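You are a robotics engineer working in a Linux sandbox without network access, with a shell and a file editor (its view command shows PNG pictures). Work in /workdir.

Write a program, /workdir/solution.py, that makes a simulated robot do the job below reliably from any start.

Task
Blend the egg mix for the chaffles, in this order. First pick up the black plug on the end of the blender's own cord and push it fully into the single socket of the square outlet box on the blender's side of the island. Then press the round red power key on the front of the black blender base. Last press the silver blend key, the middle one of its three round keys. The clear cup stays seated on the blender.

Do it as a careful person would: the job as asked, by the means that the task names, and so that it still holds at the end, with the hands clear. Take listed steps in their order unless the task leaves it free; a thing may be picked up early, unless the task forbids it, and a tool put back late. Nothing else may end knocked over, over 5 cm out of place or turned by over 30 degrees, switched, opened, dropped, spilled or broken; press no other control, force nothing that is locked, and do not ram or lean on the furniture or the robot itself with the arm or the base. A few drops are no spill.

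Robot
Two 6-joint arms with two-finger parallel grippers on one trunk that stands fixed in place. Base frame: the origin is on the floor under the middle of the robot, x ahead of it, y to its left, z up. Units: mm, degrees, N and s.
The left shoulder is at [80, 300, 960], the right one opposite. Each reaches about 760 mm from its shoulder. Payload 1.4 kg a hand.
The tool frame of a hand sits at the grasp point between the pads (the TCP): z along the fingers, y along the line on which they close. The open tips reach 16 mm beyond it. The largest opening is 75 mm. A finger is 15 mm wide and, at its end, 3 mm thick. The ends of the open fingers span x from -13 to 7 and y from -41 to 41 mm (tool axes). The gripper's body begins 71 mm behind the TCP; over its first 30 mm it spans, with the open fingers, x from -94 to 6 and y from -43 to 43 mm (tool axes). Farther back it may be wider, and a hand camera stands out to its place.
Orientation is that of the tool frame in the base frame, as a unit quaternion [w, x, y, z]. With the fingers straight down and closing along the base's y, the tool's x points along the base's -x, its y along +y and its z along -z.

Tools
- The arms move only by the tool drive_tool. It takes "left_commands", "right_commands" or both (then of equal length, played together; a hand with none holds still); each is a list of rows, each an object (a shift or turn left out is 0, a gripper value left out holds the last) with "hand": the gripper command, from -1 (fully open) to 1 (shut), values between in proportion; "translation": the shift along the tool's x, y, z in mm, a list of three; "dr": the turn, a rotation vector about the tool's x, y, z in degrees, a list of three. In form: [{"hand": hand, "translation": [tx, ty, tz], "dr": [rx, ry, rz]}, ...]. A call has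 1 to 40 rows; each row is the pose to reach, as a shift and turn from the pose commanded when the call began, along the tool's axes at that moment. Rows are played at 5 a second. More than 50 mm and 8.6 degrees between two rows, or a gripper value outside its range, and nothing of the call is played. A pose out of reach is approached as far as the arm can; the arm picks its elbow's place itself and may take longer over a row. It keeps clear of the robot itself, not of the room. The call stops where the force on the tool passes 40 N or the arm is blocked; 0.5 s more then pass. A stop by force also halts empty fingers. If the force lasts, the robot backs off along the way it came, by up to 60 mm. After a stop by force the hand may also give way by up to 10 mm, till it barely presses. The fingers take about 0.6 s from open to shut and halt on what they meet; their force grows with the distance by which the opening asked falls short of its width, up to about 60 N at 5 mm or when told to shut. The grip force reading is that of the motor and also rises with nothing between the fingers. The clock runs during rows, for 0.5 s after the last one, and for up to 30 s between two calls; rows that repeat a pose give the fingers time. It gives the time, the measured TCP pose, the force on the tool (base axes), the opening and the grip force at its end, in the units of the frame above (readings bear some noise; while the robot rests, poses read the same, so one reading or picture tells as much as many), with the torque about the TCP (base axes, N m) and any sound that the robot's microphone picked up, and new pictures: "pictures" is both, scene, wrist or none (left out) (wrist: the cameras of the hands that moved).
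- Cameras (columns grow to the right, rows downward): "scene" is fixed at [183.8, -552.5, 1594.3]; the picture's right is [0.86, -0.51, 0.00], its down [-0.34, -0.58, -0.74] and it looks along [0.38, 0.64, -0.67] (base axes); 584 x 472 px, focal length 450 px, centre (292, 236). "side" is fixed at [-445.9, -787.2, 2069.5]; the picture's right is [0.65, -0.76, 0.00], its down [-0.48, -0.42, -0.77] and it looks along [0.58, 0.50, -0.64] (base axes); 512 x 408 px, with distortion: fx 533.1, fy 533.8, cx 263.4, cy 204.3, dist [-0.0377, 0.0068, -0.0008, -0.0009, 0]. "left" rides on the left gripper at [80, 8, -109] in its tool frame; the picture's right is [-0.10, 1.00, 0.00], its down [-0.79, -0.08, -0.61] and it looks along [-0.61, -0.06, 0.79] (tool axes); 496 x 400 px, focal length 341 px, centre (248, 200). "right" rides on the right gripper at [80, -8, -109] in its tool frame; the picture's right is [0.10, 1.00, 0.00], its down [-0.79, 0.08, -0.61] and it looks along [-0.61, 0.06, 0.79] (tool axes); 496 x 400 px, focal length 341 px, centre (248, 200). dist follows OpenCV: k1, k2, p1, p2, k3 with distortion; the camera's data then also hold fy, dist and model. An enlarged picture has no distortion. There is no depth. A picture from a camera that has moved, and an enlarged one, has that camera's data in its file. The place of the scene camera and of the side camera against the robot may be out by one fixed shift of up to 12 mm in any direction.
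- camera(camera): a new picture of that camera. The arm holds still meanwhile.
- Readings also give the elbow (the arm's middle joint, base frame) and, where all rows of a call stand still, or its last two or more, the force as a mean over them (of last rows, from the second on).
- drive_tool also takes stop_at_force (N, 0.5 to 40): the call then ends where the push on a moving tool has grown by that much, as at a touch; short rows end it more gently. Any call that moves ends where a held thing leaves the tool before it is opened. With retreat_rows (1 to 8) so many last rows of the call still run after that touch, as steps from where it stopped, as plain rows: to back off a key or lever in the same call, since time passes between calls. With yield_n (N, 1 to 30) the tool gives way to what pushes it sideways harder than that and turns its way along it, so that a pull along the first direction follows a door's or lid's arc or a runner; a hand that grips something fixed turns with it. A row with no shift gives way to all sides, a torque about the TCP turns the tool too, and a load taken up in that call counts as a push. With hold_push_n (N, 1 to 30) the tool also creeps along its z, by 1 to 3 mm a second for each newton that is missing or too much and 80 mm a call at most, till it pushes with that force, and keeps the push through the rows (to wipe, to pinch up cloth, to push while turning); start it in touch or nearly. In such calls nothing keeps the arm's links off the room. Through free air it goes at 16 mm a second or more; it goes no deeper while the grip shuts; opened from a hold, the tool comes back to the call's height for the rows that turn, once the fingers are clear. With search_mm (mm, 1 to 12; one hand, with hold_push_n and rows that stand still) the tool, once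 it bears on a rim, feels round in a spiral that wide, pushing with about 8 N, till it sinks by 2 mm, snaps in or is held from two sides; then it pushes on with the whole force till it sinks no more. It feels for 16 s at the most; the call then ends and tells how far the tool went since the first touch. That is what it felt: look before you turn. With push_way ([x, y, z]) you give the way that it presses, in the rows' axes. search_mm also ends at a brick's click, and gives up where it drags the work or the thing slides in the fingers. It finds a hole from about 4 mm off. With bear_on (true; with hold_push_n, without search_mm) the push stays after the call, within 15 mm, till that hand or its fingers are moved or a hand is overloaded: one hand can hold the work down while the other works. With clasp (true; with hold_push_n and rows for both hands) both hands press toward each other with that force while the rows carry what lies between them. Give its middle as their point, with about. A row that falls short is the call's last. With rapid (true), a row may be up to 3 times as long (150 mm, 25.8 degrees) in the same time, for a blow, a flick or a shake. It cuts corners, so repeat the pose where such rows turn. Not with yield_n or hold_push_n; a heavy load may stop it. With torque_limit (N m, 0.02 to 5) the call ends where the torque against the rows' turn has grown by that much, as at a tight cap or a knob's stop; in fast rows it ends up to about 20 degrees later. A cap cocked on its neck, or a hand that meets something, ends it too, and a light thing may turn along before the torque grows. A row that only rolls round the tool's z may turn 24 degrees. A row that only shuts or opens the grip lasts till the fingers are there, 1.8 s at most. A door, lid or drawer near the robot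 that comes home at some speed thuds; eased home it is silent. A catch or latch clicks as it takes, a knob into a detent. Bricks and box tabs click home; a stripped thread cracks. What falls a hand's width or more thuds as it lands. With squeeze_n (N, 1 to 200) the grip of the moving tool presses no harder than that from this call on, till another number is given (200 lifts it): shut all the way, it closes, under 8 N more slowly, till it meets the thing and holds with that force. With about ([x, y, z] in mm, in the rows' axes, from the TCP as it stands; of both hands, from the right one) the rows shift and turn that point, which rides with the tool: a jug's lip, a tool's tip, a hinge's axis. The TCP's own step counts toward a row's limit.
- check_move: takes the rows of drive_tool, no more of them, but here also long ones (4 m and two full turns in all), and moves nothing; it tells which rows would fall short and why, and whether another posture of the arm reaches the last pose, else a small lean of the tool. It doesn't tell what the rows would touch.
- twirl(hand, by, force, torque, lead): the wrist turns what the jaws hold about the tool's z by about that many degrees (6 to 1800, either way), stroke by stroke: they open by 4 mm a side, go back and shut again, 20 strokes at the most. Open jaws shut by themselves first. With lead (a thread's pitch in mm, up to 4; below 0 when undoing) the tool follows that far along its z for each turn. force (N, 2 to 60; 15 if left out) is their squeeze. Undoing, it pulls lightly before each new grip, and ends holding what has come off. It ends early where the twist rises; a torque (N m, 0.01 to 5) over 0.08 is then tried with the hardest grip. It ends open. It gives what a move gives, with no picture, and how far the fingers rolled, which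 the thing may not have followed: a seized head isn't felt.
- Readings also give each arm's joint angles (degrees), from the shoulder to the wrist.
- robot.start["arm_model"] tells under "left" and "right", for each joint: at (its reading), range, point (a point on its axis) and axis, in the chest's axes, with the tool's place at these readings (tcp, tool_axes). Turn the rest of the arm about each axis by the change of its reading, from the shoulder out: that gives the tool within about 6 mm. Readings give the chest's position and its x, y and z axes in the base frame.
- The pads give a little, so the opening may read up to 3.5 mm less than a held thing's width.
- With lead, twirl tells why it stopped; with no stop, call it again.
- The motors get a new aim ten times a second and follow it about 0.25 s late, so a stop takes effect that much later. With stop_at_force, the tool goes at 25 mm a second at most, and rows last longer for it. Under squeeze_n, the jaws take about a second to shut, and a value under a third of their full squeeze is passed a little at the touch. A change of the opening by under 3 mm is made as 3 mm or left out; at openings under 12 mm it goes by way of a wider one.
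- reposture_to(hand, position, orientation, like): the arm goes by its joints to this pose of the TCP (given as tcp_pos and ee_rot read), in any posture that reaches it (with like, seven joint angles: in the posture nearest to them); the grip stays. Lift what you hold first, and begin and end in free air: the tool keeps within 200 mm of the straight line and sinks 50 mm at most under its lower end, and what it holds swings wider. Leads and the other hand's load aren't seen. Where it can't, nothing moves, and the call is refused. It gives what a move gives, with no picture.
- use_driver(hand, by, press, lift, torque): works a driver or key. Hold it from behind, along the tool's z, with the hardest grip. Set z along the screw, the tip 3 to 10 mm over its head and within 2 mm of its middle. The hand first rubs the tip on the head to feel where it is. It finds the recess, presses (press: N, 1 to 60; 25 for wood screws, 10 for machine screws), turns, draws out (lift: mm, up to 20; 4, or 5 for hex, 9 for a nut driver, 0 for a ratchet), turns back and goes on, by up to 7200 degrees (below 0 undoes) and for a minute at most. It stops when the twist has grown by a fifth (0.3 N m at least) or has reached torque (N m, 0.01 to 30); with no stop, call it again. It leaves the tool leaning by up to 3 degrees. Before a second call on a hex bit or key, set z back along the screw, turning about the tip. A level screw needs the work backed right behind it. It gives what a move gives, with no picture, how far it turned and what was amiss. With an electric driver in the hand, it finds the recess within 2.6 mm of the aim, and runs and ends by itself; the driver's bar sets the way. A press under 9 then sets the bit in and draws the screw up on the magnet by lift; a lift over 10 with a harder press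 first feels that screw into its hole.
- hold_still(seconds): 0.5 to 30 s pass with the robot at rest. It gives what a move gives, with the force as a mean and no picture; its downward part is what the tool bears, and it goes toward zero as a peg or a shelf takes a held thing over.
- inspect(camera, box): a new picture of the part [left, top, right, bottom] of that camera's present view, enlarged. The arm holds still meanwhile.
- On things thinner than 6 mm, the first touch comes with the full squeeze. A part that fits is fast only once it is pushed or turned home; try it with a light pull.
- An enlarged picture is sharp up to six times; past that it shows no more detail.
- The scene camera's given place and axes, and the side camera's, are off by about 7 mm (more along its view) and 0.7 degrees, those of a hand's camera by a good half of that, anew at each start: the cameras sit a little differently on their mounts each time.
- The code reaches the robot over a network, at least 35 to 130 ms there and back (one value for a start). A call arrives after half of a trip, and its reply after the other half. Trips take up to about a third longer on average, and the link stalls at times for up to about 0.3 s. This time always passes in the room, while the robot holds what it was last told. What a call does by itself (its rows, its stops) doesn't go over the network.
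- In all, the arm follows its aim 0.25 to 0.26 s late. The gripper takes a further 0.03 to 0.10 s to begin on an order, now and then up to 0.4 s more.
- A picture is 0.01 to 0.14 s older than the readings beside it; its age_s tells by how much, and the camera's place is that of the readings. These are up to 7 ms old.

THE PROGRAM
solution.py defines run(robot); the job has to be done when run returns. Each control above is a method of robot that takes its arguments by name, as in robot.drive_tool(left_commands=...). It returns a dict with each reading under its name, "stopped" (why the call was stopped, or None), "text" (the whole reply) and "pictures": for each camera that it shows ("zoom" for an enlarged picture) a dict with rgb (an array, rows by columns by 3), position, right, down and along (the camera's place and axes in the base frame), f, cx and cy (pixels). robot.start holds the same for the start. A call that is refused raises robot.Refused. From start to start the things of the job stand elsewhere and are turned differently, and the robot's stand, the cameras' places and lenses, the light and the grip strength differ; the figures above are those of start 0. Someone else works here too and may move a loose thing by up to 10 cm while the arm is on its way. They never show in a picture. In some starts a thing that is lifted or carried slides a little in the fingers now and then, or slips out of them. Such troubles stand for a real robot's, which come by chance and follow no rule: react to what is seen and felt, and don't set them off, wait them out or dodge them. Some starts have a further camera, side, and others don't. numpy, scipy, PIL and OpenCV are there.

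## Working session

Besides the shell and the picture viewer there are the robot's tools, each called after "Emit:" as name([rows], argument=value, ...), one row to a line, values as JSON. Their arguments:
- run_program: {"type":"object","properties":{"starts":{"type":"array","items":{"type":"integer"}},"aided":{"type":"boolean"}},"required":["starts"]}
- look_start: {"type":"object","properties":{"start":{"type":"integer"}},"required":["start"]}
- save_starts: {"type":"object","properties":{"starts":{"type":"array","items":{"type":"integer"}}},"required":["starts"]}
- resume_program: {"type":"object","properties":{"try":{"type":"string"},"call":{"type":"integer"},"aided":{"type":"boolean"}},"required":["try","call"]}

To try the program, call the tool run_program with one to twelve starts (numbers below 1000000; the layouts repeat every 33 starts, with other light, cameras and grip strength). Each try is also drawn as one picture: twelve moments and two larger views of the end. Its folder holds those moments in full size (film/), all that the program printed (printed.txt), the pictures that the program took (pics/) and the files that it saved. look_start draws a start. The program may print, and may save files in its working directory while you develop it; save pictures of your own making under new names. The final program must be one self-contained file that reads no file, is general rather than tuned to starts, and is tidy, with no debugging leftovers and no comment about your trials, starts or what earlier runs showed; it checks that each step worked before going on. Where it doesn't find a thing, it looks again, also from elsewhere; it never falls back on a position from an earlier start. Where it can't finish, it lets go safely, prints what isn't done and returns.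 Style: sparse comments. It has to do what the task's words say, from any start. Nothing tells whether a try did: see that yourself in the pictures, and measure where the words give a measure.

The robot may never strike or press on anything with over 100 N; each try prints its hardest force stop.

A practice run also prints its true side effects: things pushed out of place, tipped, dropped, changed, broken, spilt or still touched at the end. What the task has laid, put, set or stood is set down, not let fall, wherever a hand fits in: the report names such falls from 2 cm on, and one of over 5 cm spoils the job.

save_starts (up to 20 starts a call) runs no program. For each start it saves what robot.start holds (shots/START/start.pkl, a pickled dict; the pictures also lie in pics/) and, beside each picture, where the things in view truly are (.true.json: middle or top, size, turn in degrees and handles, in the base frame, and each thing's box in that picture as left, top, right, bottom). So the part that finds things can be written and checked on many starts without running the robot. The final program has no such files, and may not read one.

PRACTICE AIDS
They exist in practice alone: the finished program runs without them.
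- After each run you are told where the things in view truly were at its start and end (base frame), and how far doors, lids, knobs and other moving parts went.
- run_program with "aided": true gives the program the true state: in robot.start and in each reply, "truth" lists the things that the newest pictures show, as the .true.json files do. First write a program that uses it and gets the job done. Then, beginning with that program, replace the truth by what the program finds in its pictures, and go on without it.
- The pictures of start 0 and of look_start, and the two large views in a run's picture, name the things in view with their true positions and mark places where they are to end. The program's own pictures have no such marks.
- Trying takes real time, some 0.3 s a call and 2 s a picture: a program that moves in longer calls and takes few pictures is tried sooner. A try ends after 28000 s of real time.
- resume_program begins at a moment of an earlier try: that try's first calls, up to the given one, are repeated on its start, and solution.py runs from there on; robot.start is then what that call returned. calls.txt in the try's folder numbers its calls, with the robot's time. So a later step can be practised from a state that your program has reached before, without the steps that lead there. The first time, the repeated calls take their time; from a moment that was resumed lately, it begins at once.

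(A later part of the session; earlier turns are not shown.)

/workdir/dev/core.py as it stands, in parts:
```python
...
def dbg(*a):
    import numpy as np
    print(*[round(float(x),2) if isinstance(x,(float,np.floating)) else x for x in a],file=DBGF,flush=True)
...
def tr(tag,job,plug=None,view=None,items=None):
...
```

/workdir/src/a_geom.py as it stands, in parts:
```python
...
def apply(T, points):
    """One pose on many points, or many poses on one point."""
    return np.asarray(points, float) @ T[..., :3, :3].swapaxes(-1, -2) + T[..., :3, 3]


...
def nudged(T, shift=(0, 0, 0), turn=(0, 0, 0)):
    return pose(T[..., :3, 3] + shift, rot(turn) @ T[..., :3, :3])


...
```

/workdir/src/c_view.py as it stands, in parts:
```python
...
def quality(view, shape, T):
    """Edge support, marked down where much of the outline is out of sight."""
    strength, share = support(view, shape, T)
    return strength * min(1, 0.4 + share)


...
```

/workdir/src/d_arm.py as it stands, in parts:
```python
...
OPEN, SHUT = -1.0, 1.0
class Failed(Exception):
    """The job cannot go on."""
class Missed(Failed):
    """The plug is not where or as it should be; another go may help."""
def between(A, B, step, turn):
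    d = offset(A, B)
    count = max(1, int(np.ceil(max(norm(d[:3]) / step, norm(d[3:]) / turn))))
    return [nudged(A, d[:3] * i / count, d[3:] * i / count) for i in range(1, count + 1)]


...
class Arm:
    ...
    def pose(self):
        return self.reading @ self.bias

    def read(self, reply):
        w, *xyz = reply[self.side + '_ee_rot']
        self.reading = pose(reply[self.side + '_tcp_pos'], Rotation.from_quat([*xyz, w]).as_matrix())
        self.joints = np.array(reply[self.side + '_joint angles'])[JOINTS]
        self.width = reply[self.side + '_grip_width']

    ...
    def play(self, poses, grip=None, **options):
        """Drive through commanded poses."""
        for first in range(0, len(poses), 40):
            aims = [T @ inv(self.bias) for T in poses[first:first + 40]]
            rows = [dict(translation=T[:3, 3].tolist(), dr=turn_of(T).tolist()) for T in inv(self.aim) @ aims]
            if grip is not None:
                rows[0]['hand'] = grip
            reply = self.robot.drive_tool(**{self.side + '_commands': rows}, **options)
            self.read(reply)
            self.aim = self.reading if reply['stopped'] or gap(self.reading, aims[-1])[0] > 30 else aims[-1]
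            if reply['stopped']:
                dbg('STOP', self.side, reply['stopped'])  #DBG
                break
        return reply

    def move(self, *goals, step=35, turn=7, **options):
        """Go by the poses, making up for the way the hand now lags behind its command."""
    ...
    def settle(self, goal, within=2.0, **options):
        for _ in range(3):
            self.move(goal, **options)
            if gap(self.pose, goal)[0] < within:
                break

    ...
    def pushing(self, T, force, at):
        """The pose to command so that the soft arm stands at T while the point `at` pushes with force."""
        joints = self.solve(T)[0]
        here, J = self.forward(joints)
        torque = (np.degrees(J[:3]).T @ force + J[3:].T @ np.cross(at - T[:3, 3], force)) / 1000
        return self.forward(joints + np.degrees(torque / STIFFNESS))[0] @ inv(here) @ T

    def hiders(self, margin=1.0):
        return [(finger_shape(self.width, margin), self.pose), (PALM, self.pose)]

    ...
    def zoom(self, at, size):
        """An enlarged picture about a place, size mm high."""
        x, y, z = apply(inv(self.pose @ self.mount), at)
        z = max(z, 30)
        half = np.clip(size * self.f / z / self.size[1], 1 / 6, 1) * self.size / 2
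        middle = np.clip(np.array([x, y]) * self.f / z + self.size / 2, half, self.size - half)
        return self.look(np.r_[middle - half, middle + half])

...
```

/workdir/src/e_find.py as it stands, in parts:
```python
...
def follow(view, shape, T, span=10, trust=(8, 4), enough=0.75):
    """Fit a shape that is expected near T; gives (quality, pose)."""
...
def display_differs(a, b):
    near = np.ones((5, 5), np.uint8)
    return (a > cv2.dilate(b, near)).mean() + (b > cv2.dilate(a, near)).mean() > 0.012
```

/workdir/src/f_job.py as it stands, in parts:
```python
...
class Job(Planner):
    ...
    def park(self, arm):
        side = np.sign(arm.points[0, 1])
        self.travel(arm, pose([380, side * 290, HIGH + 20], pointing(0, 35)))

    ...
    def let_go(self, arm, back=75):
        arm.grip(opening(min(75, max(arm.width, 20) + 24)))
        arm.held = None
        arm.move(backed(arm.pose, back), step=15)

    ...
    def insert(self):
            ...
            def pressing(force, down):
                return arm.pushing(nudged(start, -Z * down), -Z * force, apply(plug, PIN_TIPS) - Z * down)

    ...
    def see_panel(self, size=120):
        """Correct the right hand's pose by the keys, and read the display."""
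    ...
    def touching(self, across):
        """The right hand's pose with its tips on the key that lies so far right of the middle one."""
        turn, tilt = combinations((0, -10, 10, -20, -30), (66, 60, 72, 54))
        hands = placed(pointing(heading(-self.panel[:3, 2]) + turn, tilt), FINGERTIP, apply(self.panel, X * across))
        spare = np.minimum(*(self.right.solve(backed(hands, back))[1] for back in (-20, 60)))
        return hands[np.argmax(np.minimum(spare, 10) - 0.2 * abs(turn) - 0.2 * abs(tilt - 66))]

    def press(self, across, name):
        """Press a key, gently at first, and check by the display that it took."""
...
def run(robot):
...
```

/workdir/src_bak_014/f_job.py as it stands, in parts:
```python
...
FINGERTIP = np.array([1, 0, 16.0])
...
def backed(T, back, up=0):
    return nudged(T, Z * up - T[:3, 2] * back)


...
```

```bash
cd /workdir; cat src/f_job.py; cat dev/core.py dev/devsol.py dev/fake.py
```

```text
# ----------------------------------------------------------------- the job

HIGH = WORKTOP + 165


class Job(Planner):
    def __init__(self, robot):
        super().__init__(Arm(robot, 'left'), Arm(robot, 'right'))
        self.robot = robot  #DBG
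        self.panel = None
        self.last_seen = None

    def travel(self, arm, goal, **options):
        """Go to a pose by a way above the things on the worktop."""
        ways = [goal]
        if norm((goal - arm.pose)[:2, 3]) > 40:
            ways[:0] = [nudged(T, Z * (HIGH - T[2, 3])) for T in (arm.pose, goal) if T[2, 3] < HIGH - 20]
        arm.move(*ways, step=45, turn=8, **options)

    def go_look(self, arm, at, azimuth, dip, distance):
        for T in arm.lookouts(at, azimuth, dip, distance):
            if T[2, 3] > HIGH - 40 and self.clearance(T) > 45:
                self.travel(arm, T, grip=OPEN)
                return True
        return False

    def park(self, arm):
        side = np.sign(arm.points[0, 1])
        self.travel(arm, pose([380, side * 290, HIGH + 20], pointing(0, 35)))

    def survey(self):
        for arm in (self.left, self.right):
            x, y, _ = arm.pose[:3, 3]
            arm.move(pose([min(x - 20, 350), y, HIGH], pointing(0, 25)), step=45, grip=OPEN)
        for y, azimuth in ((310, 0), (420, 15), (200, -15), (310, -25)):
            if self.socket is None and self.go_look(self.left, np.array([600, y, WORKTOP + PLATE_HEIGHT]), azimuth, 38, 340):
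                self.socket = find_socket(self.left)
        if self.socket is None:
            raise Failed('the socket was not found')
        for y, azimuth in ((-110, 32), (-30, 45), (-200, 15), (-110, 50)):
            if self.panel is None and self.go_look(self.right, np.array([650, y, WORKTOP + KEY_HEIGHT]), azimuth, 18, 330):
                self.panel = find_panel(self.right)
        if self.panel is None:
            raise Failed('the keys were not found')
        turn = rot(Z * heading(self.panel[:3, 0]))
        self.blender = pose([*self.panel[:2, 3], WORKTOP], turn) @ pose(Y * BASE_BEHIND_KEYS)
        tr('survey', self)  #DBG

    def find_plug(self):
        """Search the worktop beside the blender from one lookout after another."""
        middle = apply(self.blender, [-165, -15, 25])
        ahead = heading(self.blender[:3, 0])
        lookouts = [(self.left, middle, 15, 38), (self.right, middle, 92, 30), (self.left, middle, -15, 30),
                    (self.left, middle, 45, 38), (self.right, middle, 75, 38), (self.left, middle, 0, 45)]
        if self.last_seen is not None:
            lookouts.insert(0, (self.left, np.r_[self.last_seen[:2], middle[2]], 15, 38))
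        for arm, at, turn, dip in lookouts:
            if not self.go_look(arm, at, ahead + turn, dip, 340):
                continue
            guesses = []
            for box in ([0, 0, 0.57, 0.57], [0.43, 0, 1, 0.57]):
                view = arm.look(np.tile(arm.size, 2) * box)
                guesses += plug_guesses(view, at, self.blender)
                keep('tile', view, middle=at, blender=self.blender)  #DBG
            found = [(0.0, None)]
            for score, guess in distinct(guesses, 25, 2):
                if score > 0.55 and found[-1][0] < 0.8:
                    view = arm.zoom(apply(guess, PLUG.middle), 110)
                    plug = follow(view, PLUG, guess, 6, (10, 6), 0.9)[1]
                    found.append((likeness(view, plug), plug))
                    tr(f'guess {arm.side} {score:.2f} {found[-1][0]:.2f}', self, plug, view)  #DBG
            if arm is self.right:
                self.park(arm)
            score, plug = max(found, key=lambda f: f[0])
            if score > 0.74:
                return plug
        raise Failed('the plug was not found')

    def see_plug(self, arm, plug, span, trust=(8, 5)):
        view = arm.zoom(apply(plug, PLUG.middle), 100 + span)
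        other = self.right if arm is self.left else self.left
        if other.held is not None:
            view.hiders.append((finger_shape(other.width, 1.5), plug @ inv(other.held)))
        score, seen = follow(view, PLUG, plug, span, trust)
        tr(f'see {arm.side} {score:.2f} {likeness(view, seen):.2f} off {offset(plug, seen)}', self, seen, view)  #DBG
        if score < 0.55:
            return None
        self.last_seen = seen[:3, 3]
        return seen

    def close_in(self, arm, plug, grasp, width, resting=False):
        """Bring the open fingers round the plug, looking again at each stage, and grip it."""
        for span, back in ((20, 38), (10, 14), (6, 0), (5, 0), (5, 0)):
            plug = self.see_plug(arm, plug, span)
            if plug is None:
                raise Missed('the plug went out of sight')
            if resting and back:
                lift = pose(Z * np.clip(WORKTOP - apply(plug, PLUG.corners)[:, 2].min(), -15, 15))
                plug, arm.bias = lift @ plug, inv(arm.reading) @ lift @ arm.pose
                grasp = self.grasp(plug, arm.pose)
                if grasp is None:
                    raise Missed('the plug cannot be gripped')
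                width = girth(grasp)
            miss = apply(inv(arm.pose) @ plug @ grasp, PAD) - PAD
            dbg('   miss', miss)  #DBG
            if (abs(miss) < [2.5, 3.5, 2.5]).all():
                break
            arm.settle(backed(plug @ grasp, back), 1.5 + back / 5, step=15, grip=opening(width + 18))
        arm.grip(SHUT)
        tr(f'shut {arm.width}', self)  #DBG
        if arm.width < width - 8:
            raise Missed('the fingers closed beside the plug')
        held = inv(grasp)
        across = held[:3, np.argmax(abs(held[1, :2]))]
        square = rot(np.degrees(np.cross(across, Y * np.sign(across[1]))))
        arm.held = placed(square @ held[:3, :3], WAIST, apply(held, WAIST))

    def check_hold(self, arm):
        if arm.width < 12:
            raise Missed('the plug slipped out of the fingers')
        plug = self.see_plug(arm, arm.pose @ arm.held, 7, (5, 8))
        if plug is not None:
            arm.held = inv(arm.pose) @ plug
            dbg('   held', apply(arm.held, WAIST) - PAD, slant(arm.held), arm.held[1, :3])  #DBG

    def let_go(self, arm, back=75):
        arm.grip(opening(min(75, max(arm.width, 20) + 24)))
        arm.held = None
        arm.move(backed(arm.pose, back), step=15)

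    def pick(self):
        plug = self.find_plug()
        grasp = self.grasp(plug)
        if grasp is None:
            raise Missed('the plug cannot be gripped')
        self.travel(self.left, backed(plug @ grasp, 75, 20))
        self.close_in(self.left, plug, grasp, girth(grasp), resting=True)
        self.left.settle(nudged(self.left.pose, Z * 65), 8, step=15)
        self.check_hold(self.left)

    def regrasp(self):
        """Let the right hand hold the plug by its pins while the left one takes a better hold."""
        left, right = self.left, self.right
        plan = self.hand_over(left.held)
        if plan is None:
            raise Missed('the plug cannot be handed over')
        pins, grasp, giving, taking = plan
        dbg('  plan', desc(giving @ inv(left.held)), desc(giving @ pins), desc(taking @ grasp), desc(taking @ pins), girth(grasp), giving[:3, 3], taking[:3, 3])  #DBG
        left.move(nudged(left.pose, Z * (HIGH - 20 - left.pose[2, 3])), giving @ inv(left.held), step=25)
        left.settle(giving @ inv(left.held), 5)
        self.check_hold(left)
        plug = left.pose @ left.held
        self.travel(right, backed(plug @ pins, 140))
        right.move(backed(plug @ pins, 70))
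        self.close_in(right, plug, pins, 24)
        self.let_go(left, 120)
        right.settle(taking @ inv(right.held), 5, step=25)
        self.check_hold(right)
        plug = right.pose @ right.held
        left.move(backed(plug @ grasp, 120), backed(plug @ grasp, 70))
        self.close_in(left, plug, grasp, girth(grasp))
        self.let_go(right, 120)
        self.park(right)
        self.check_hold(left)

    def see_both(self, span=6):
        """The held plug and the socket in one picture; gives the plug's pose in the socket's frame."""
        arm = self.left
        if arm.width < 12:
            raise Missed('the plug slipped out of the fingers')
        plug = arm.pose @ arm.held
        self.last_seen = plug[:3, 3]
        view = arm.zoom((self.socket[:3, 3] + plug[:3, 3]) / 2, 85 + plug[2, 3] - self.socket[2, 3])
        plug_score, plug = follow(view, PLUG, plug, 5, (3, 4), 0.6)
        view.hiders.append((PLUG, plug))
        score, socket = follow(view, SOCKET, self.socket, span, (6, 2), 0.65)
        view.hiders.pop()  #DBG
        tr(f'both {plug_score:.2f} {score:.2f}', self, self.socket @ inv(socket) @ plug, view, [(PLUG, plug), (SOCKET, socket)])  #DBG
        if min(score, plug_score) < 0.4:
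            return None
        arm.held = inv(arm.pose) @ plug
        arm.bias = inv(arm.reading) @ self.socket @ inv(socket) @ arm.pose
        return inv(socket) @ plug

    def creep(self, aim):
        """Come to a command with every joint turning one way, so that friction acts alike each time."""
        arm = self.left
        joints = arm.solve(aim)[0] + np.outer((1, 1, 0.75, 0.5, 0.25, 0.1, 0, 0), [2, -2.5, -2.5, 3, 3, 3])
        arm.play(list(arm.forward(joints)[0]))

    def line_up(self, seat):
        arm = self.left
        for height in (32, 23, 23, 23, 23, 23, 23, 23):
            if self.see_both(14 if height > 30 else 6) is None:
                raise Missed('the plug cannot be seen over the socket')
            plug, goal = arm.pose @ arm.held, nudged(seat, Z * height)
            miss = apply(plug, PIN_TIPS) - apply(goal, PIN_TIPS)
            if height < 30 and norm(miss[:2]) < 0.8 and abs(miss[2]) < 3.5 and gap(plug, goal)[1] < 2:
                return
            self.creep(goal @ inv(plug) @ arm.aim @ arm.bias)

    def insert(self):
        arm = self.left
        seats, spare = self.seats(arm.held)
        seat = seats[np.argmax(spare)]
        over = nudged(seat, Z * 48) @ inv(arm.held)
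        arm.move(nudged(over, Z * 15))
        arm.settle(over, 6)
        for _ in range(4):
            self.line_up(seat)
            plug = arm.pose @ arm.held
            start, height = arm.aim @ arm.bias, plug[2, 3] - seat[2, 3]

            def pressing(force, down):
                return arm.pushing(nudged(start, -Z * down), -Z * force, apply(plug, PIN_TIPS) - Z * down)

            arm.play([pressing(0, d) for d in np.linspace(1, 8, 5)] + [pressing(f, 8 + f) for f in np.linspace(1, 7, 6)]
                     + [pressing(2, 14)] * 2)
            tr('entered', self)  #DBG
            if (arm.pose @ arm.held)[2, 3] - seat[2, 3] < 14:
                break
            arm.play(between(arm.aim @ arm.bias, nudged(start, Z * 8), 10, 3))
        else:
            raise Missed('the pins did not find the slots')
        for force in (27, 31, 35, 38):
            forces = np.r_[np.linspace(4, force, 12), force, np.linspace(force, 1, 10), 1]
            reply = arm.play([pressing(f, height - 2) for f in forces])
            where = self.see_both()
            dbg('pushed', force, reply.get('heard'))  #DBG
            if where is not None and where[2, 3] < 1.5:
                return
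        raise Missed('the plug did not go home')

    def clear_hands(self):
        for arm in (self.right, self.left):
            self.let_go(arm, 60)
            self.park(arm)

    def plug_in(self):
        for attempt in range(5, -1, -1):
            try:
                self.pick()
                for _ in range(3):
                    if not self.seatable(self.left.held):
                        self.regrasp()
                self.insert()
                self.let_go(self.left)
                self.park(self.left)
                return
            except Missed as why:
                dbg('MISSED', why)  #DBG
                self.clear_hands()
                if not attempt:
                    raise

    def see_panel(self, size=120):
        """Correct the right hand's pose by the keys, and read the display."""
        arm = self.right
        for span in (12, 30):
            view = arm.zoom(apply(self.panel, Y * 12), size + span)
            score, seen = follow(view, PANEL, self.panel, span, (8, 3))
            tr(f'panel {score:.2f} {offset(self.panel, seen)} {apply(inv(seen) @ arm.pose, FINGERTIP)}', self, None, view, [(PANEL, seen)])  #DBG
            if score > 0.6:
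                arm.bias = inv(arm.reading) @ self.panel @ inv(seen) @ arm.pose
                return read_display(view, seen)
        raise Failed('the keys went out of sight')

    def touching(self, across):
        """The right hand's pose with its tips on the key that lies so far right of the middle one."""
        turn, tilt = combinations((0, -10, 10, -20, -30), (66, 60, 72, 54))
        hands = placed(pointing(heading(-self.panel[:3, 2]) + turn, tilt), FINGERTIP, apply(self.panel, X * across))
        spare = np.minimum(*(self.right.solve(backed(hands, back))[1] for back in (-20, 60)))
        return hands[np.argmax(np.minimum(spare, 10) - 0.2 * abs(turn) - 0.2 * abs(tilt - 66))]

    def press(self, across, name):
        """Press a key, gently at first, and check by the display that it took."""
        arm = self.right
        touch, rest = self.touching(across), backed(self.touching(-36), 75)
        if gap(arm.pose, rest)[0] > 25:
            arm.move(rest, grip=SHUT)
        before = self.see_panel()
        for _ in range(3):
            arm.move(backed(touch, 30))
            for _ in range(3):
                self.see_panel()
                if norm(apply(inv(backed(touch, 10)) @ arm.pose, FINGERTIP) - FINGERTIP) < 2.5:
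                    break
                arm.settle(backed(touch, 10))
            start, way = arm.aim @ arm.bias, touch[:3, 2]
            depth, tip = (touch - arm.pose)[:3, 3] @ way + 2, apply(touch, FINGERTIP)
            arm.play(between(start, backed(start, -depth), 4, 5))
            for force in (5, 10, 15, 20):
                reply = arm.play([arm.pushing(backed(start, -depth), way * f, tip) for f in np.linspace(force - 4, force, 3)])
                tr(f'press {force} {reply.get("heard")} {reply["right_wrist_force"]} {apply(inv(self.panel) @ arm.pose, FINGERTIP)}', self)  #DBG
                if reply.get('heard') or reply['stopped']:
                    break
            arm.play(between(arm.aim @ arm.bias, backed(start, 20), 15, 5))
            arm.move(rest)
            after = self.see_panel()
            dbg('display', before.mean(), after.mean(), display_differs(before, after))  #DBG
            if display_differs(before, after):
                return
            if reply.get('heard'):
                break
        raise Failed(f'the blender did not answer its {name} key')


def run(robot):
    job = Job(robot)
    try:
        job.survey()
        job.plug_in()
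        job.press(-36, 'power')
        job.press(0, 'blend')
        job.park(job.right)
    except Failed as why:
        print('Not done:', why)
        dbg('FAILED', why)  #DBG
import glob as _g, time as _t
_t0=_t.time()
def dbg(*a):
    import numpy as np
    print(*[round(float(x),2) if isinstance(x,(float,np.floating)) else x for x in a],file=DBGF,flush=True)
import sys; DBGF=sys.stdout
for _f in sorted(_g.glob('/workdir/src/*.py')): exec(compile(open(_f).read(),_f,'exec'))
np.set_printoptions(precision=1,suppress=True,linewidth=200)
import json,pickle
def pic(f):
    p=json.load(open(f[:-3]+'json')); p={k:np.array(v) for k,v in p.items()}; p['rgb']=cv2.imread(f)[:,:,::-1].copy(); return p
def draw(v,items,k=1,gamma=.7,crop=None):
    im=(255*(v.rgb[:,:,::-1]/255.)**gamma).astype(np.uint8)
    if k!=1: im=cv2.resize(im,None,fx=k,fy=k,interpolation=cv2.INTER_CUBIC if k>1 else cv2.INTER_AREA)
    im=np.ascontiguousarray(im)
    for (sh,T),c in zip(items,[(0,255,0),(0,0,255),(255,255,0),(255,0,255),(0,255,255)]*9):
        P=apply(T,sh.outline(apply(inv(T),v.eye))[0]); s=v.shows(P) if not any(sh is h[0] for h in v.hiders) else np.ones(len(P),bool)
        for u in (v.project(P[s])+.5)*k-.5: cv2.circle(im,(int(round(u[0])),int(round(u[1]))),0 if k<2 else 1,c,-1)
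    if crop:
        sh,T=items[0]; u=(v.project(apply(T,sh.middle))+.5)*k
        im=cv2.getRectSubPix(im,crop,(float(round(u[0]))+.5,float(round(u[1]))+.5))
    return im
def slim(v): return dict(rgb=v.rgb,f=v.f,cx=v.centre[0]+.5,cy=v.centre[1]+.5,frame=v.frame,hand=v.hiders[0][1] if v.hiders else None)
def fat(p,w=75): return View(p,p['frame'],[(finger_shape(w,1),p['hand']),(PALM,p['hand'])] if p['hand'] is not None else [])
KEPT=[]; SHOTS=[]
def keep(tag,view,**k): KEPT.append(dict(tag=tag,view=slim(view),width=75,truth=dict(ROBOT.truth),**k))
def tr(tag,job,plug=None,view=None,items=None):
    T=job.robot.truth; t=T.get('blender plug'); s=''
    if tag=='survey' and t:
        s=f"S {job.socket[:2,3]-T['socket']['centre'][:2]} {heading(job.socket[:3,0]):.1f} K {job.panel[:2,3]-T['blend key']['handles'][0][:2]} {heading(job.panel[:3,0]):.1f}"
    elif tag.startswith(('press','after')) and t: s=str([T[k]['now'] for k in('power key','blend key','pulse key') if k in T])
    elif tag.startswith('panel'): pass
    else:
        if plug is not None:
            c=apply(plug,Z*14.5); s=f"at {c} yaw {heading(plug[:3,0]):.0f} tilt {np.degrees(np.arccos(plug[2,2])):.0f}"
            if tag.startswith('both'): s=f"rel {apply(inv(job.socket),plug[:3,3])} yaw {heading(plug[:3,0])-heading(job.socket[:3,0]):.1f} lean {np.degrees(job.socket[:3,:3].T@plug[:3,2])[:2]}"
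        if t:
            c=np.array(t['centre'])
            if tag.startswith(('both','entered')): c=rot(Z*45)@(c-T['socket']['centre']-Z*25.5)
            s+=f" | true {c} {t['yaw']} {t['tilt']}"
    dbg(f'{job.robot.clock:.0f}s',f'#{len(SHOTS)}' if view is not None else '',tag,s)
    if view is not None:
        im=draw(view,items or [(PLUG,plug)],k=.62); cv2.putText(im,f'{len(SHOTS)} {tag[:24]}',(2,12),0,.42,(0,255,255),1); SHOTS.append(im)
        KEPT.append(dict(tag=tag,view=slim(view),plug=plug,items=[T_ for _,T_ in items or []],truth=dict(T),width=(job.left.width,job.right.width)))
def main(robot,body=None):
    global DBGF,ROBOT
    from rec import Rec
    from grid import grid
    DBGF=open('dbg.txt','w'); ROBOT=Rec(robot)
    try: (body or run)(ROBOT)
    finally:
        if SHOTS: grid(SHOTS,'shots.png',6)
        pickle.dump(KEPT,open('kept.pkl','wb'))
        dbg('cpu',_t.process_time(),'real',_t.time()-_t0,'heard',ROBOT.heard)
def desc(T):
    az=heading(T[:3,2]); tilt=np.degrees(np.arccos(-T[2,2])); return np.array([az,tilt,turn_of(pointing(az,tilt).T@T[:3,:3])[2]]).round()
def resumed(robot,n):
    """a Job for a resumed try of start n"""
    now=robot.start; robot.start=pickle.load(open(f'/workdir/shots/{n}/start.pkl','rb'))
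    job=Job(robot)
    for a in (job.left,job.right): a.read(now); a.aim=a.reading
    return job
import sys; sys.path.insert(0,'/workdir/dev')
import core
run=core.main
import sys; sys.path.insert(0,'/workdir/dev')
from core import *
import core
class Fake:
    def __init__(s,n=0): s.start=pickle.load(open(f'/workdir/shots/{n}/start.pkl','rb')); s.truth={}; s.clock=0
def things(n):
    j=json.load(open(f'/workdir/shots/{n}/pics/000_scene.true.json'))
    return {t['name']:t for t in (j if isinstance(j,list) else j['things'])}
def fakejob(n=0):
    job=core.Job(Fake(n)); s=np.array(things(n)['socket']['centre'],float)
    job.socket=pose([s[0],s[1],959],rot(Z*-45)); job.blender=pose([s[0]+115,s[1]-352,914],rot(Z*-41))
    return job
```

```bash
cd /workdir; cat dev/rec.py dev/e1.py dev/e2.py dev/grid.py; ls runs | tail -30; cat runs/018*/dbg.txt | head -80
```

```text
import pickle
class Rec:
    """wraps robot; logs calls"""
    def __init__(s,r):
        s.r=r; s.start=dict(r.start); s.log=[]; s.Refused=r.Refused; s.truth={}; s.clock=0; s.heard=[]
        if 'arm_model' not in s.start:
            st=pickle.load(open('/workdir/shots/0/start.pkl','rb'))
            s.start['arm_model']=st['arm_model']
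        s.note(s.start)
    def note(s,r):
        for t in r.get('truth',[]) or []: s.truth[t['name']]=t
        s.clock=r.get('clock',s.clock)
        if r.get('heard'): s.heard.append((s.clock,r['heard']))
    def __getattr__(s,n):
        f=getattr(s.r,n)
        def g(**k):
            r=f(**k); s.note(r); return r
        return g
import sys; sys.path.insert(0,'/workdir/dev')
import core
from core import *
def body(robot):
    job=core.Job(robot); L,R=job.left,job.right
    L.move(pose([380,200,1050],pointing(-20,50)),step=45)
    R.move(pose([330,-120,1100],pointing(80,75)),step=45)
    out=[]
    for i in range(3):
        v=R.look(); out.append((slim(v),L.pose))
        v=R.zoom(apply(L.pose,[40,0,-100]),260); out.append((slim(v),L.pose))
        v=R.zoom(apply(L.pose,[80,0,-110]),100); out.append((slim(v),L.pose))
        if i==0: L.move(pose([400,100,1050],pointing(-70,80)),step=45)
        if i==1: L.move(pose([400,200,1050],pointing(-20,90)@rot(Z*90)),step=45)
    pickle.dump(out,open('out.pkl','wb'))
def run(robot): core.main(robot,body)
import sys; sys.path.insert(0,'/workdir/dev')
import core
from core import *
def body(robot):
    job=resumed(robot,18); arm=job.right
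    robot.hold_still(seconds=3)
    r=arm.play([backed(arm.aim,45),backed(arm.aim,80)]); core.dbg('first',r.get('heard'))
    job.panel=pose([682,-147,1017],rot(Z*-41)@PANEL_SLOPE)
    touch,rest=job.touching(0),backed(job.touching(-36),75)
    arm.move(rest); job.see_panel()
    for style in ('fast','fast','one','one','hold','hold','slow','slow','one','one'):
        arm.move(backed(touch,30)); job.see_panel(); arm.settle(backed(touch,10)); job.see_panel()
        start, way = arm.aim @ arm.bias, touch[:3, 2]
        depth, tip = (touch - arm.pose)[:3, 3] @ way + 2, apply(touch, FINGERTIP)
        ins=between(start, backed(start, -depth), 4, 5); push=[arm.pushing(backed(start, -depth), way * f, tip) for f in (2,4,6)]
        H=[]
        if style=='one': H.append(arm.play(ins+push+[push[-1],backed(start,20),backed(start,50)]).get('heard'))
        else:
            H.append(arm.play(ins+push).get('heard'))
            if style=='hold': robot.hold_still(seconds=2)
            H.append(arm.play([backed(start,20),backed(start,50)] if style!='slow' else between(push[-1],backed(start,20),4,5)).get('heard'))
        arm.move(rest); job.see_panel(); core.dbg('STYLE',style,H,len(core.SHOTS)-1)
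def run(robot): core.main(robot,body)
import sys,cv2,numpy as np
def grid(files,out,cols=3,gamma=1.0,scale=1.0):
    ims=[]
    for f in files:
        im=cv2.imread(f) if isinstance(f,str) else f
        if gamma!=1: im=(255*(im/255.)**gamma).astype(np.uint8)
        if scale!=1: im=cv2.resize(im,None,fx=scale,fy=scale,interpolation=cv2.INTER_AREA if scale<1 else cv2.INTER_CUBIC)
        if isinstance(f,str): cv2.putText(im,f.split('/')[-1][:-4],(3,12),0,0.45,(0,255,0),1)
        ims.append(im)
    H=max(i.shape[0] for i in ims);W=max(i.shape[1] for i in ims)
    ims=[cv2.copyMakeBorder(i,0,H-i.shape[0],0,W-i.shape[1],0) for i in ims]
    while len(ims)%cols: ims.append(ims[0]*0)
    cv2.imwrite(out,np.vstack([np.hstack(ims[k:k+cols]) for k in range(0,len(ims),cols)]))
if __name__=='__main__':
    grid(sys.argv[5:],sys.argv[1],int(sys.argv[2]),float(sys.argv[3]),float(sys.argv[4]))
007_start1
008_start0
008_start13
008_start15
008_start17
008_start18
008_start2
008_start26
008_start27
008_start28
008_start3
008_start5
008_start9
009_start1
010_start1
011_start1
012_start1
013_start0
013_start13
013_start15
013_start27
014_start1
014_start13
014_start2
015_start0
016_start13
016_start18
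016_start2
017_start18
018_start18
calib left 0.96 [-2.3  1.5  4.6  0.2  0.1 -0.1]
calib right 0.94 [ 0.8 -2.3 -1.6 -0.   0.1 -0. ]
first None
154s #0 panel 0.93 [ -0.4   0.8 -13.7  -0.1   2.9  -0.9] [-33.8  19.5  86.5] 
156s #1 panel 0.87 [ 0.5 -1.6  1.2 -0.3  0.9  0.6] [-5.3  2.2 32.2] 
159s #2 panel 0.85 [ 0.3 -0.3  0.6  0.2 -0.1  0.2] [-0.4 -5.2  7.1] 
163s #3 panel 0.95 [-0.5  0.8 -0.5  0.4 -0.3  0.2] [-33.4   4.7  77.2] 
STYLE fast ['click', None] 3
165s #4 panel 0.87 [-0.3 -0.8  0.6 -0.7  0.8 -0.1] [-2.5 10.6 34.6] 
167s #5 panel 0.88 [ 1.7  0.3 -0.2  0.9 -0.8  0.7] [-0.3  0.1  8.7] 
171s #6 panel 0.94 [-1.3 -0.1 -0.9 -0.1  0.  -0.8] [-28.7  11.4  78.2] 
STYLE fast ['click', None] 6
172s #7 panel 0.87 [ 0.2 -0.9  0.2 -0.5  0.4 -0.2] [-7.7  6.  35.9] 
173s #8 panel 0.84 [-0.  -0.4  0.1 -0.3  0.2 -0. ] [0.  1.9 9.3] 
177s #9 panel 0.95 [ 0.1  1.6  0.7  0.8 -0.7  0.3] [-33.6   8.6  80. ] 
STYLE one ['click'] 9
178s #10 panel 0.84 [ 0.  -0.7  0.7 -0.6  0.5 -0.3] [-3.3  5.4 33. ] 
180s #11 panel 0.84 [ 0.4 -0.6 -0.8 -0.1  0.1 -0. ] [-0.2 -0.1  8.5] 
184s #12 panel 0.94 [-0.2  1.5  0.5  0.5 -0.6  0.2] [-33.8  11.   79.5] 
STYLE one ['click'] 12
185s #13 panel 0.84 [-0.5 -0.6  0.2 -0.5  0.7 -0. ] [-3.4  8.8 34.4] 
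186s #14 panel 0.87 [ 1.6 -0.   0.3  0.7 -0.5  0.8] [-0.   1.1 10.9] 
193s #15 panel 0.94 [-0.2 -3.5 -1.1 -0.  -0.  -0.8] [-36.2  12.4  76.8] 
STYLE hold ['click', 'click, click, click'] 15
195s #16 panel 0.88 [-1.3  2.3  0.7 -0.7  0.8  0.4] [ 4.  13.3 37.7] 
197s #17 panel 0.84 [ 1.  -1.3  0.2  0.  -0.3 -0.5] [-2.1 -0.8  8.3] 
203s #18 panel 0.95 [-0.5  1.3 -0.3  0.6 -0.5  0.2] [-31.6  14.6  79.7] 
STYLE hold ['click', 'click, click'] 18
205s #19 panel 0.84 [-0.5  0.3  0.7 -0.7  0.7 -0.2] [-3.2 -0.5 32. ] 
207s #20 panel 0.84 [ 1.4 -0.8 -0.1  0.2 -0.2  0.3] [-0.3  0.9  8.5] 
213s #21 panel 0.94 [ 0.1 -1.6  0.3  0.5 -0.5 -0.1] [-34.5   2.1  72.2] 
STYLE slow ['click', 'click'] 21
214s #22 panel 0.87 [-1.1  0.3  0.  -0.6  0.8 -0.1] [-2.1  5.2 37.5] 
217s #23 panel 0.88 [ 1.   2.3 -0.1  0.6 -0.7  0.6] [-0.5  0.9 11.5] 
223s #24 panel 0.95 [-0.  -3.3 -0.2  0.1 -0.1 -0.5] [-35.4   7.3  72.1] 
STYLE slow ['click', 'click, click, click'] 24
225s #25 panel 0.87 [-1.1  1.1 -0.3 -0.7  0.7 -0.1] [-1.4  8.  37.3] 
227s #26 panel 0.87 [ 1.6  1.1  0.4  0.7 -0.6  0.6] [ 1.2 -0.5 11.2] 
cpu 5.48 real 129.12 heard [(147.7, 'click'), (161.1, 'click'), (168.7, 'click'), (175.8, 'click'), (182.9, 'click'), (188.6, 'click'), (192.1, 'click, click, click'), (198.7, 'click'), (202.2, 'click, click'), (208.8, 'click'), (212.1, 'click'), (218.9, 'click'), (222.1, 'click, click, click')]
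```

View /workdir/start0/pics/000_scene.png

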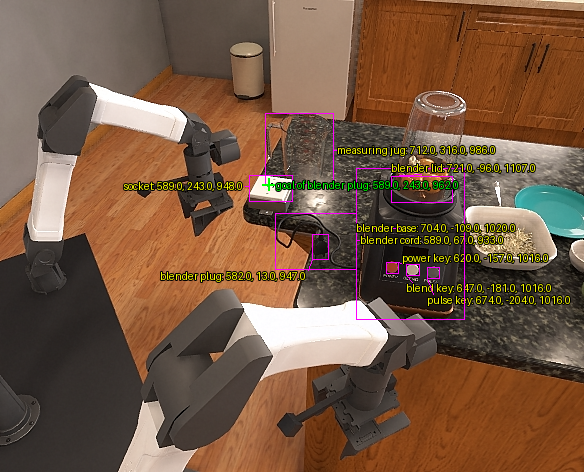

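```bash
cd /workdir; python - <<'E'
import re
p='src/d_arm.py'; s=open(p).read()
s=s.replace('''        """Drive through commanded poses."""
        for first in range(0, len(poses), 40):
            aims = [T @ inv(self.bias) for T in poses[first:first + 40]]
''','''        """Drive through commanded poses."""
        poses = [self.aim] + [T @ inv(self.bias) for T in poses]
        poses = [T for A, B in zip(poses, poses[1:]) for T in between(A, B, 48, 8.3)]
        for first in range(0, len(poses), 40):
            aims = poses[first:first + 40]
''')
open(p,'w').write(s)
p='src/f_job.py'; s=open(p).read()
a=s.index('    def press(self'); b=s.index('def run(robot)')
s=s[:a]+'''    def press(self, across, name):
        """Tap a key, gently at first, and check by the display that it took."""
        arm = self.right
        touch, rest = self.touching(across), backed(self.touching(-36), 75)
        if gap(arm.pose, rest)[0] > 25:
            arm.move(rest, grip=SHUT)
        before = self.see_panel()
        for force in (6, 8, 11, 15):
            arm.move(backed(touch, 30))
            for _ in range(4):
                self.see_panel()
                if norm(apply(inv(backed(touch, 10)) @ arm.pose, FINGERTIP) - FINGERTIP) < 2.5:
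                    break
                arm.settle(backed(touch, 10))
            start, way = arm.aim @ arm.bias, touch[:3, 2]
            bottom = backed(start, (arm.pose - touch)[:3, 3] @ way - 2)
            push = [arm.pushing(bottom, way * force * part, apply(touch, FINGERTIP)) for part in (0.33, 0.67, 1, 1)]
            # A slow release lets the key bounce and switch again.
            reply = arm.play(between(start, bottom, 4, 5) + push + [backed(start, 15), backed(start, 50)])
            tr(f'press {force} {reply.get("heard")}', self)  #DBG
            arm.move(rest)
            after = self.see_panel()
            dbg('display', before.mean(), after.mean(), display_differs(before, after))  #DBG
            if display_differs(before, after):
                return
        raise Failed(f'the blender did not answer its {name} key')


'''+s[b:]
a=s.index('        for force in (27, 31, 35, 38):'); b=s.index('    def clear_hands')
s=s[:a]+'''        for force in (27, 31, 35):
            forces = np.r_[np.linspace(4, force, 12), force, np.linspace(force, 1, 10), 1]
            reply = arm.play([pressing(f, height - 2) for f in forces])
            dbg('pushed', force, reply.get('heard'))  #DBG
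            if self.standing_out(seat) < 1.5:
                return
        raise Missed('the plug did not go home')

    def standing_out(self, seat):
        """How far the plug, with its pins in the slots, stands out of the socket."""
        arm = self.left
        view = arm.zoom(seat[:3, 3] + Z * 15, 115)
        view.hiders.append((PLUG, nudged(seat, Z * 3)))
        score, socket = follow(view, SOCKET, self.socket, 12, (6, 2), 0.65)
        view.hiders[-1] = SOCKET, socket
        seat = socket @ inv(self.socket) @ seat
        fits = [fit([view], PLUG, seat @ pose(Z * h), (0.4, 0.4, 3, 1, 1, 1), blur=(1, 0.6, 0.3))[0] for h in (0, 3, 6, 10)]
        plug = max(fits, key=lambda T: quality(view, PLUG, T))
        tr(f'both out {quality(view, PLUG, plug):.2f} {score:.2f}', self, self.socket @ inv(socket) @ plug, view, [(PLUG, plug), (SOCKET, socket)])  #DBG
        return apply(inv(socket), plug[:3, 3])[2] if min(score, quality(view, PLUG, plug)) > 0.4 else np.nan

'''+s[b:]
s=s.replace('''                self.let_go(self.left)
                self.park(self.left)
                return''','''                self.let_go(self.left)
                self.standing_out(seat)  #DBG
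                self.park(self.left)
                return''').replace("                self.insert()\n","                seat = self.insert()\n").replace('''            if self.standing_out(seat) < 1.5:
                return
''','''            if self.standing_out(seat) < 1.5:
                return seat
''')
s=s.replace("for attempt in range(5, -1, -1):","for attempt in range(1, -1, -1):")
open(p,'w').write(s)
E
cat > dev/build.py <<'E'
import glob,re,sys
parts=[]
for f in sorted(glob.glob('/workdir/src/*.py')):
    t=''.join(l for l in open(f) if not l.rstrip().endswith('#DBG'))
    t=re.sub(r'(?m)^(\s+)reply = (arm\.play\(.*)$',lambda m:m.group(1)+m.group(2),t) if 'reply.get' not in t and 'reply[' not in t else t
    parts.append(t.strip('\n'))
s='\n\n\n'.join(parts)+'\n'
open(sys.argv[1] if len(sys.argv)>1 else '/workdir/solution.py','w').write(s)
print(len(s.splitlines()),'lines')
E
python dev/build.py /tmp/s.py; python -c "
exec(open('/tmp/s.py').read())"; python -m pyflakes /tmp/s.py; cp dev/devsol.py solution.py
```

```text
1233 lines
python3.13: No module named pyflakes
```

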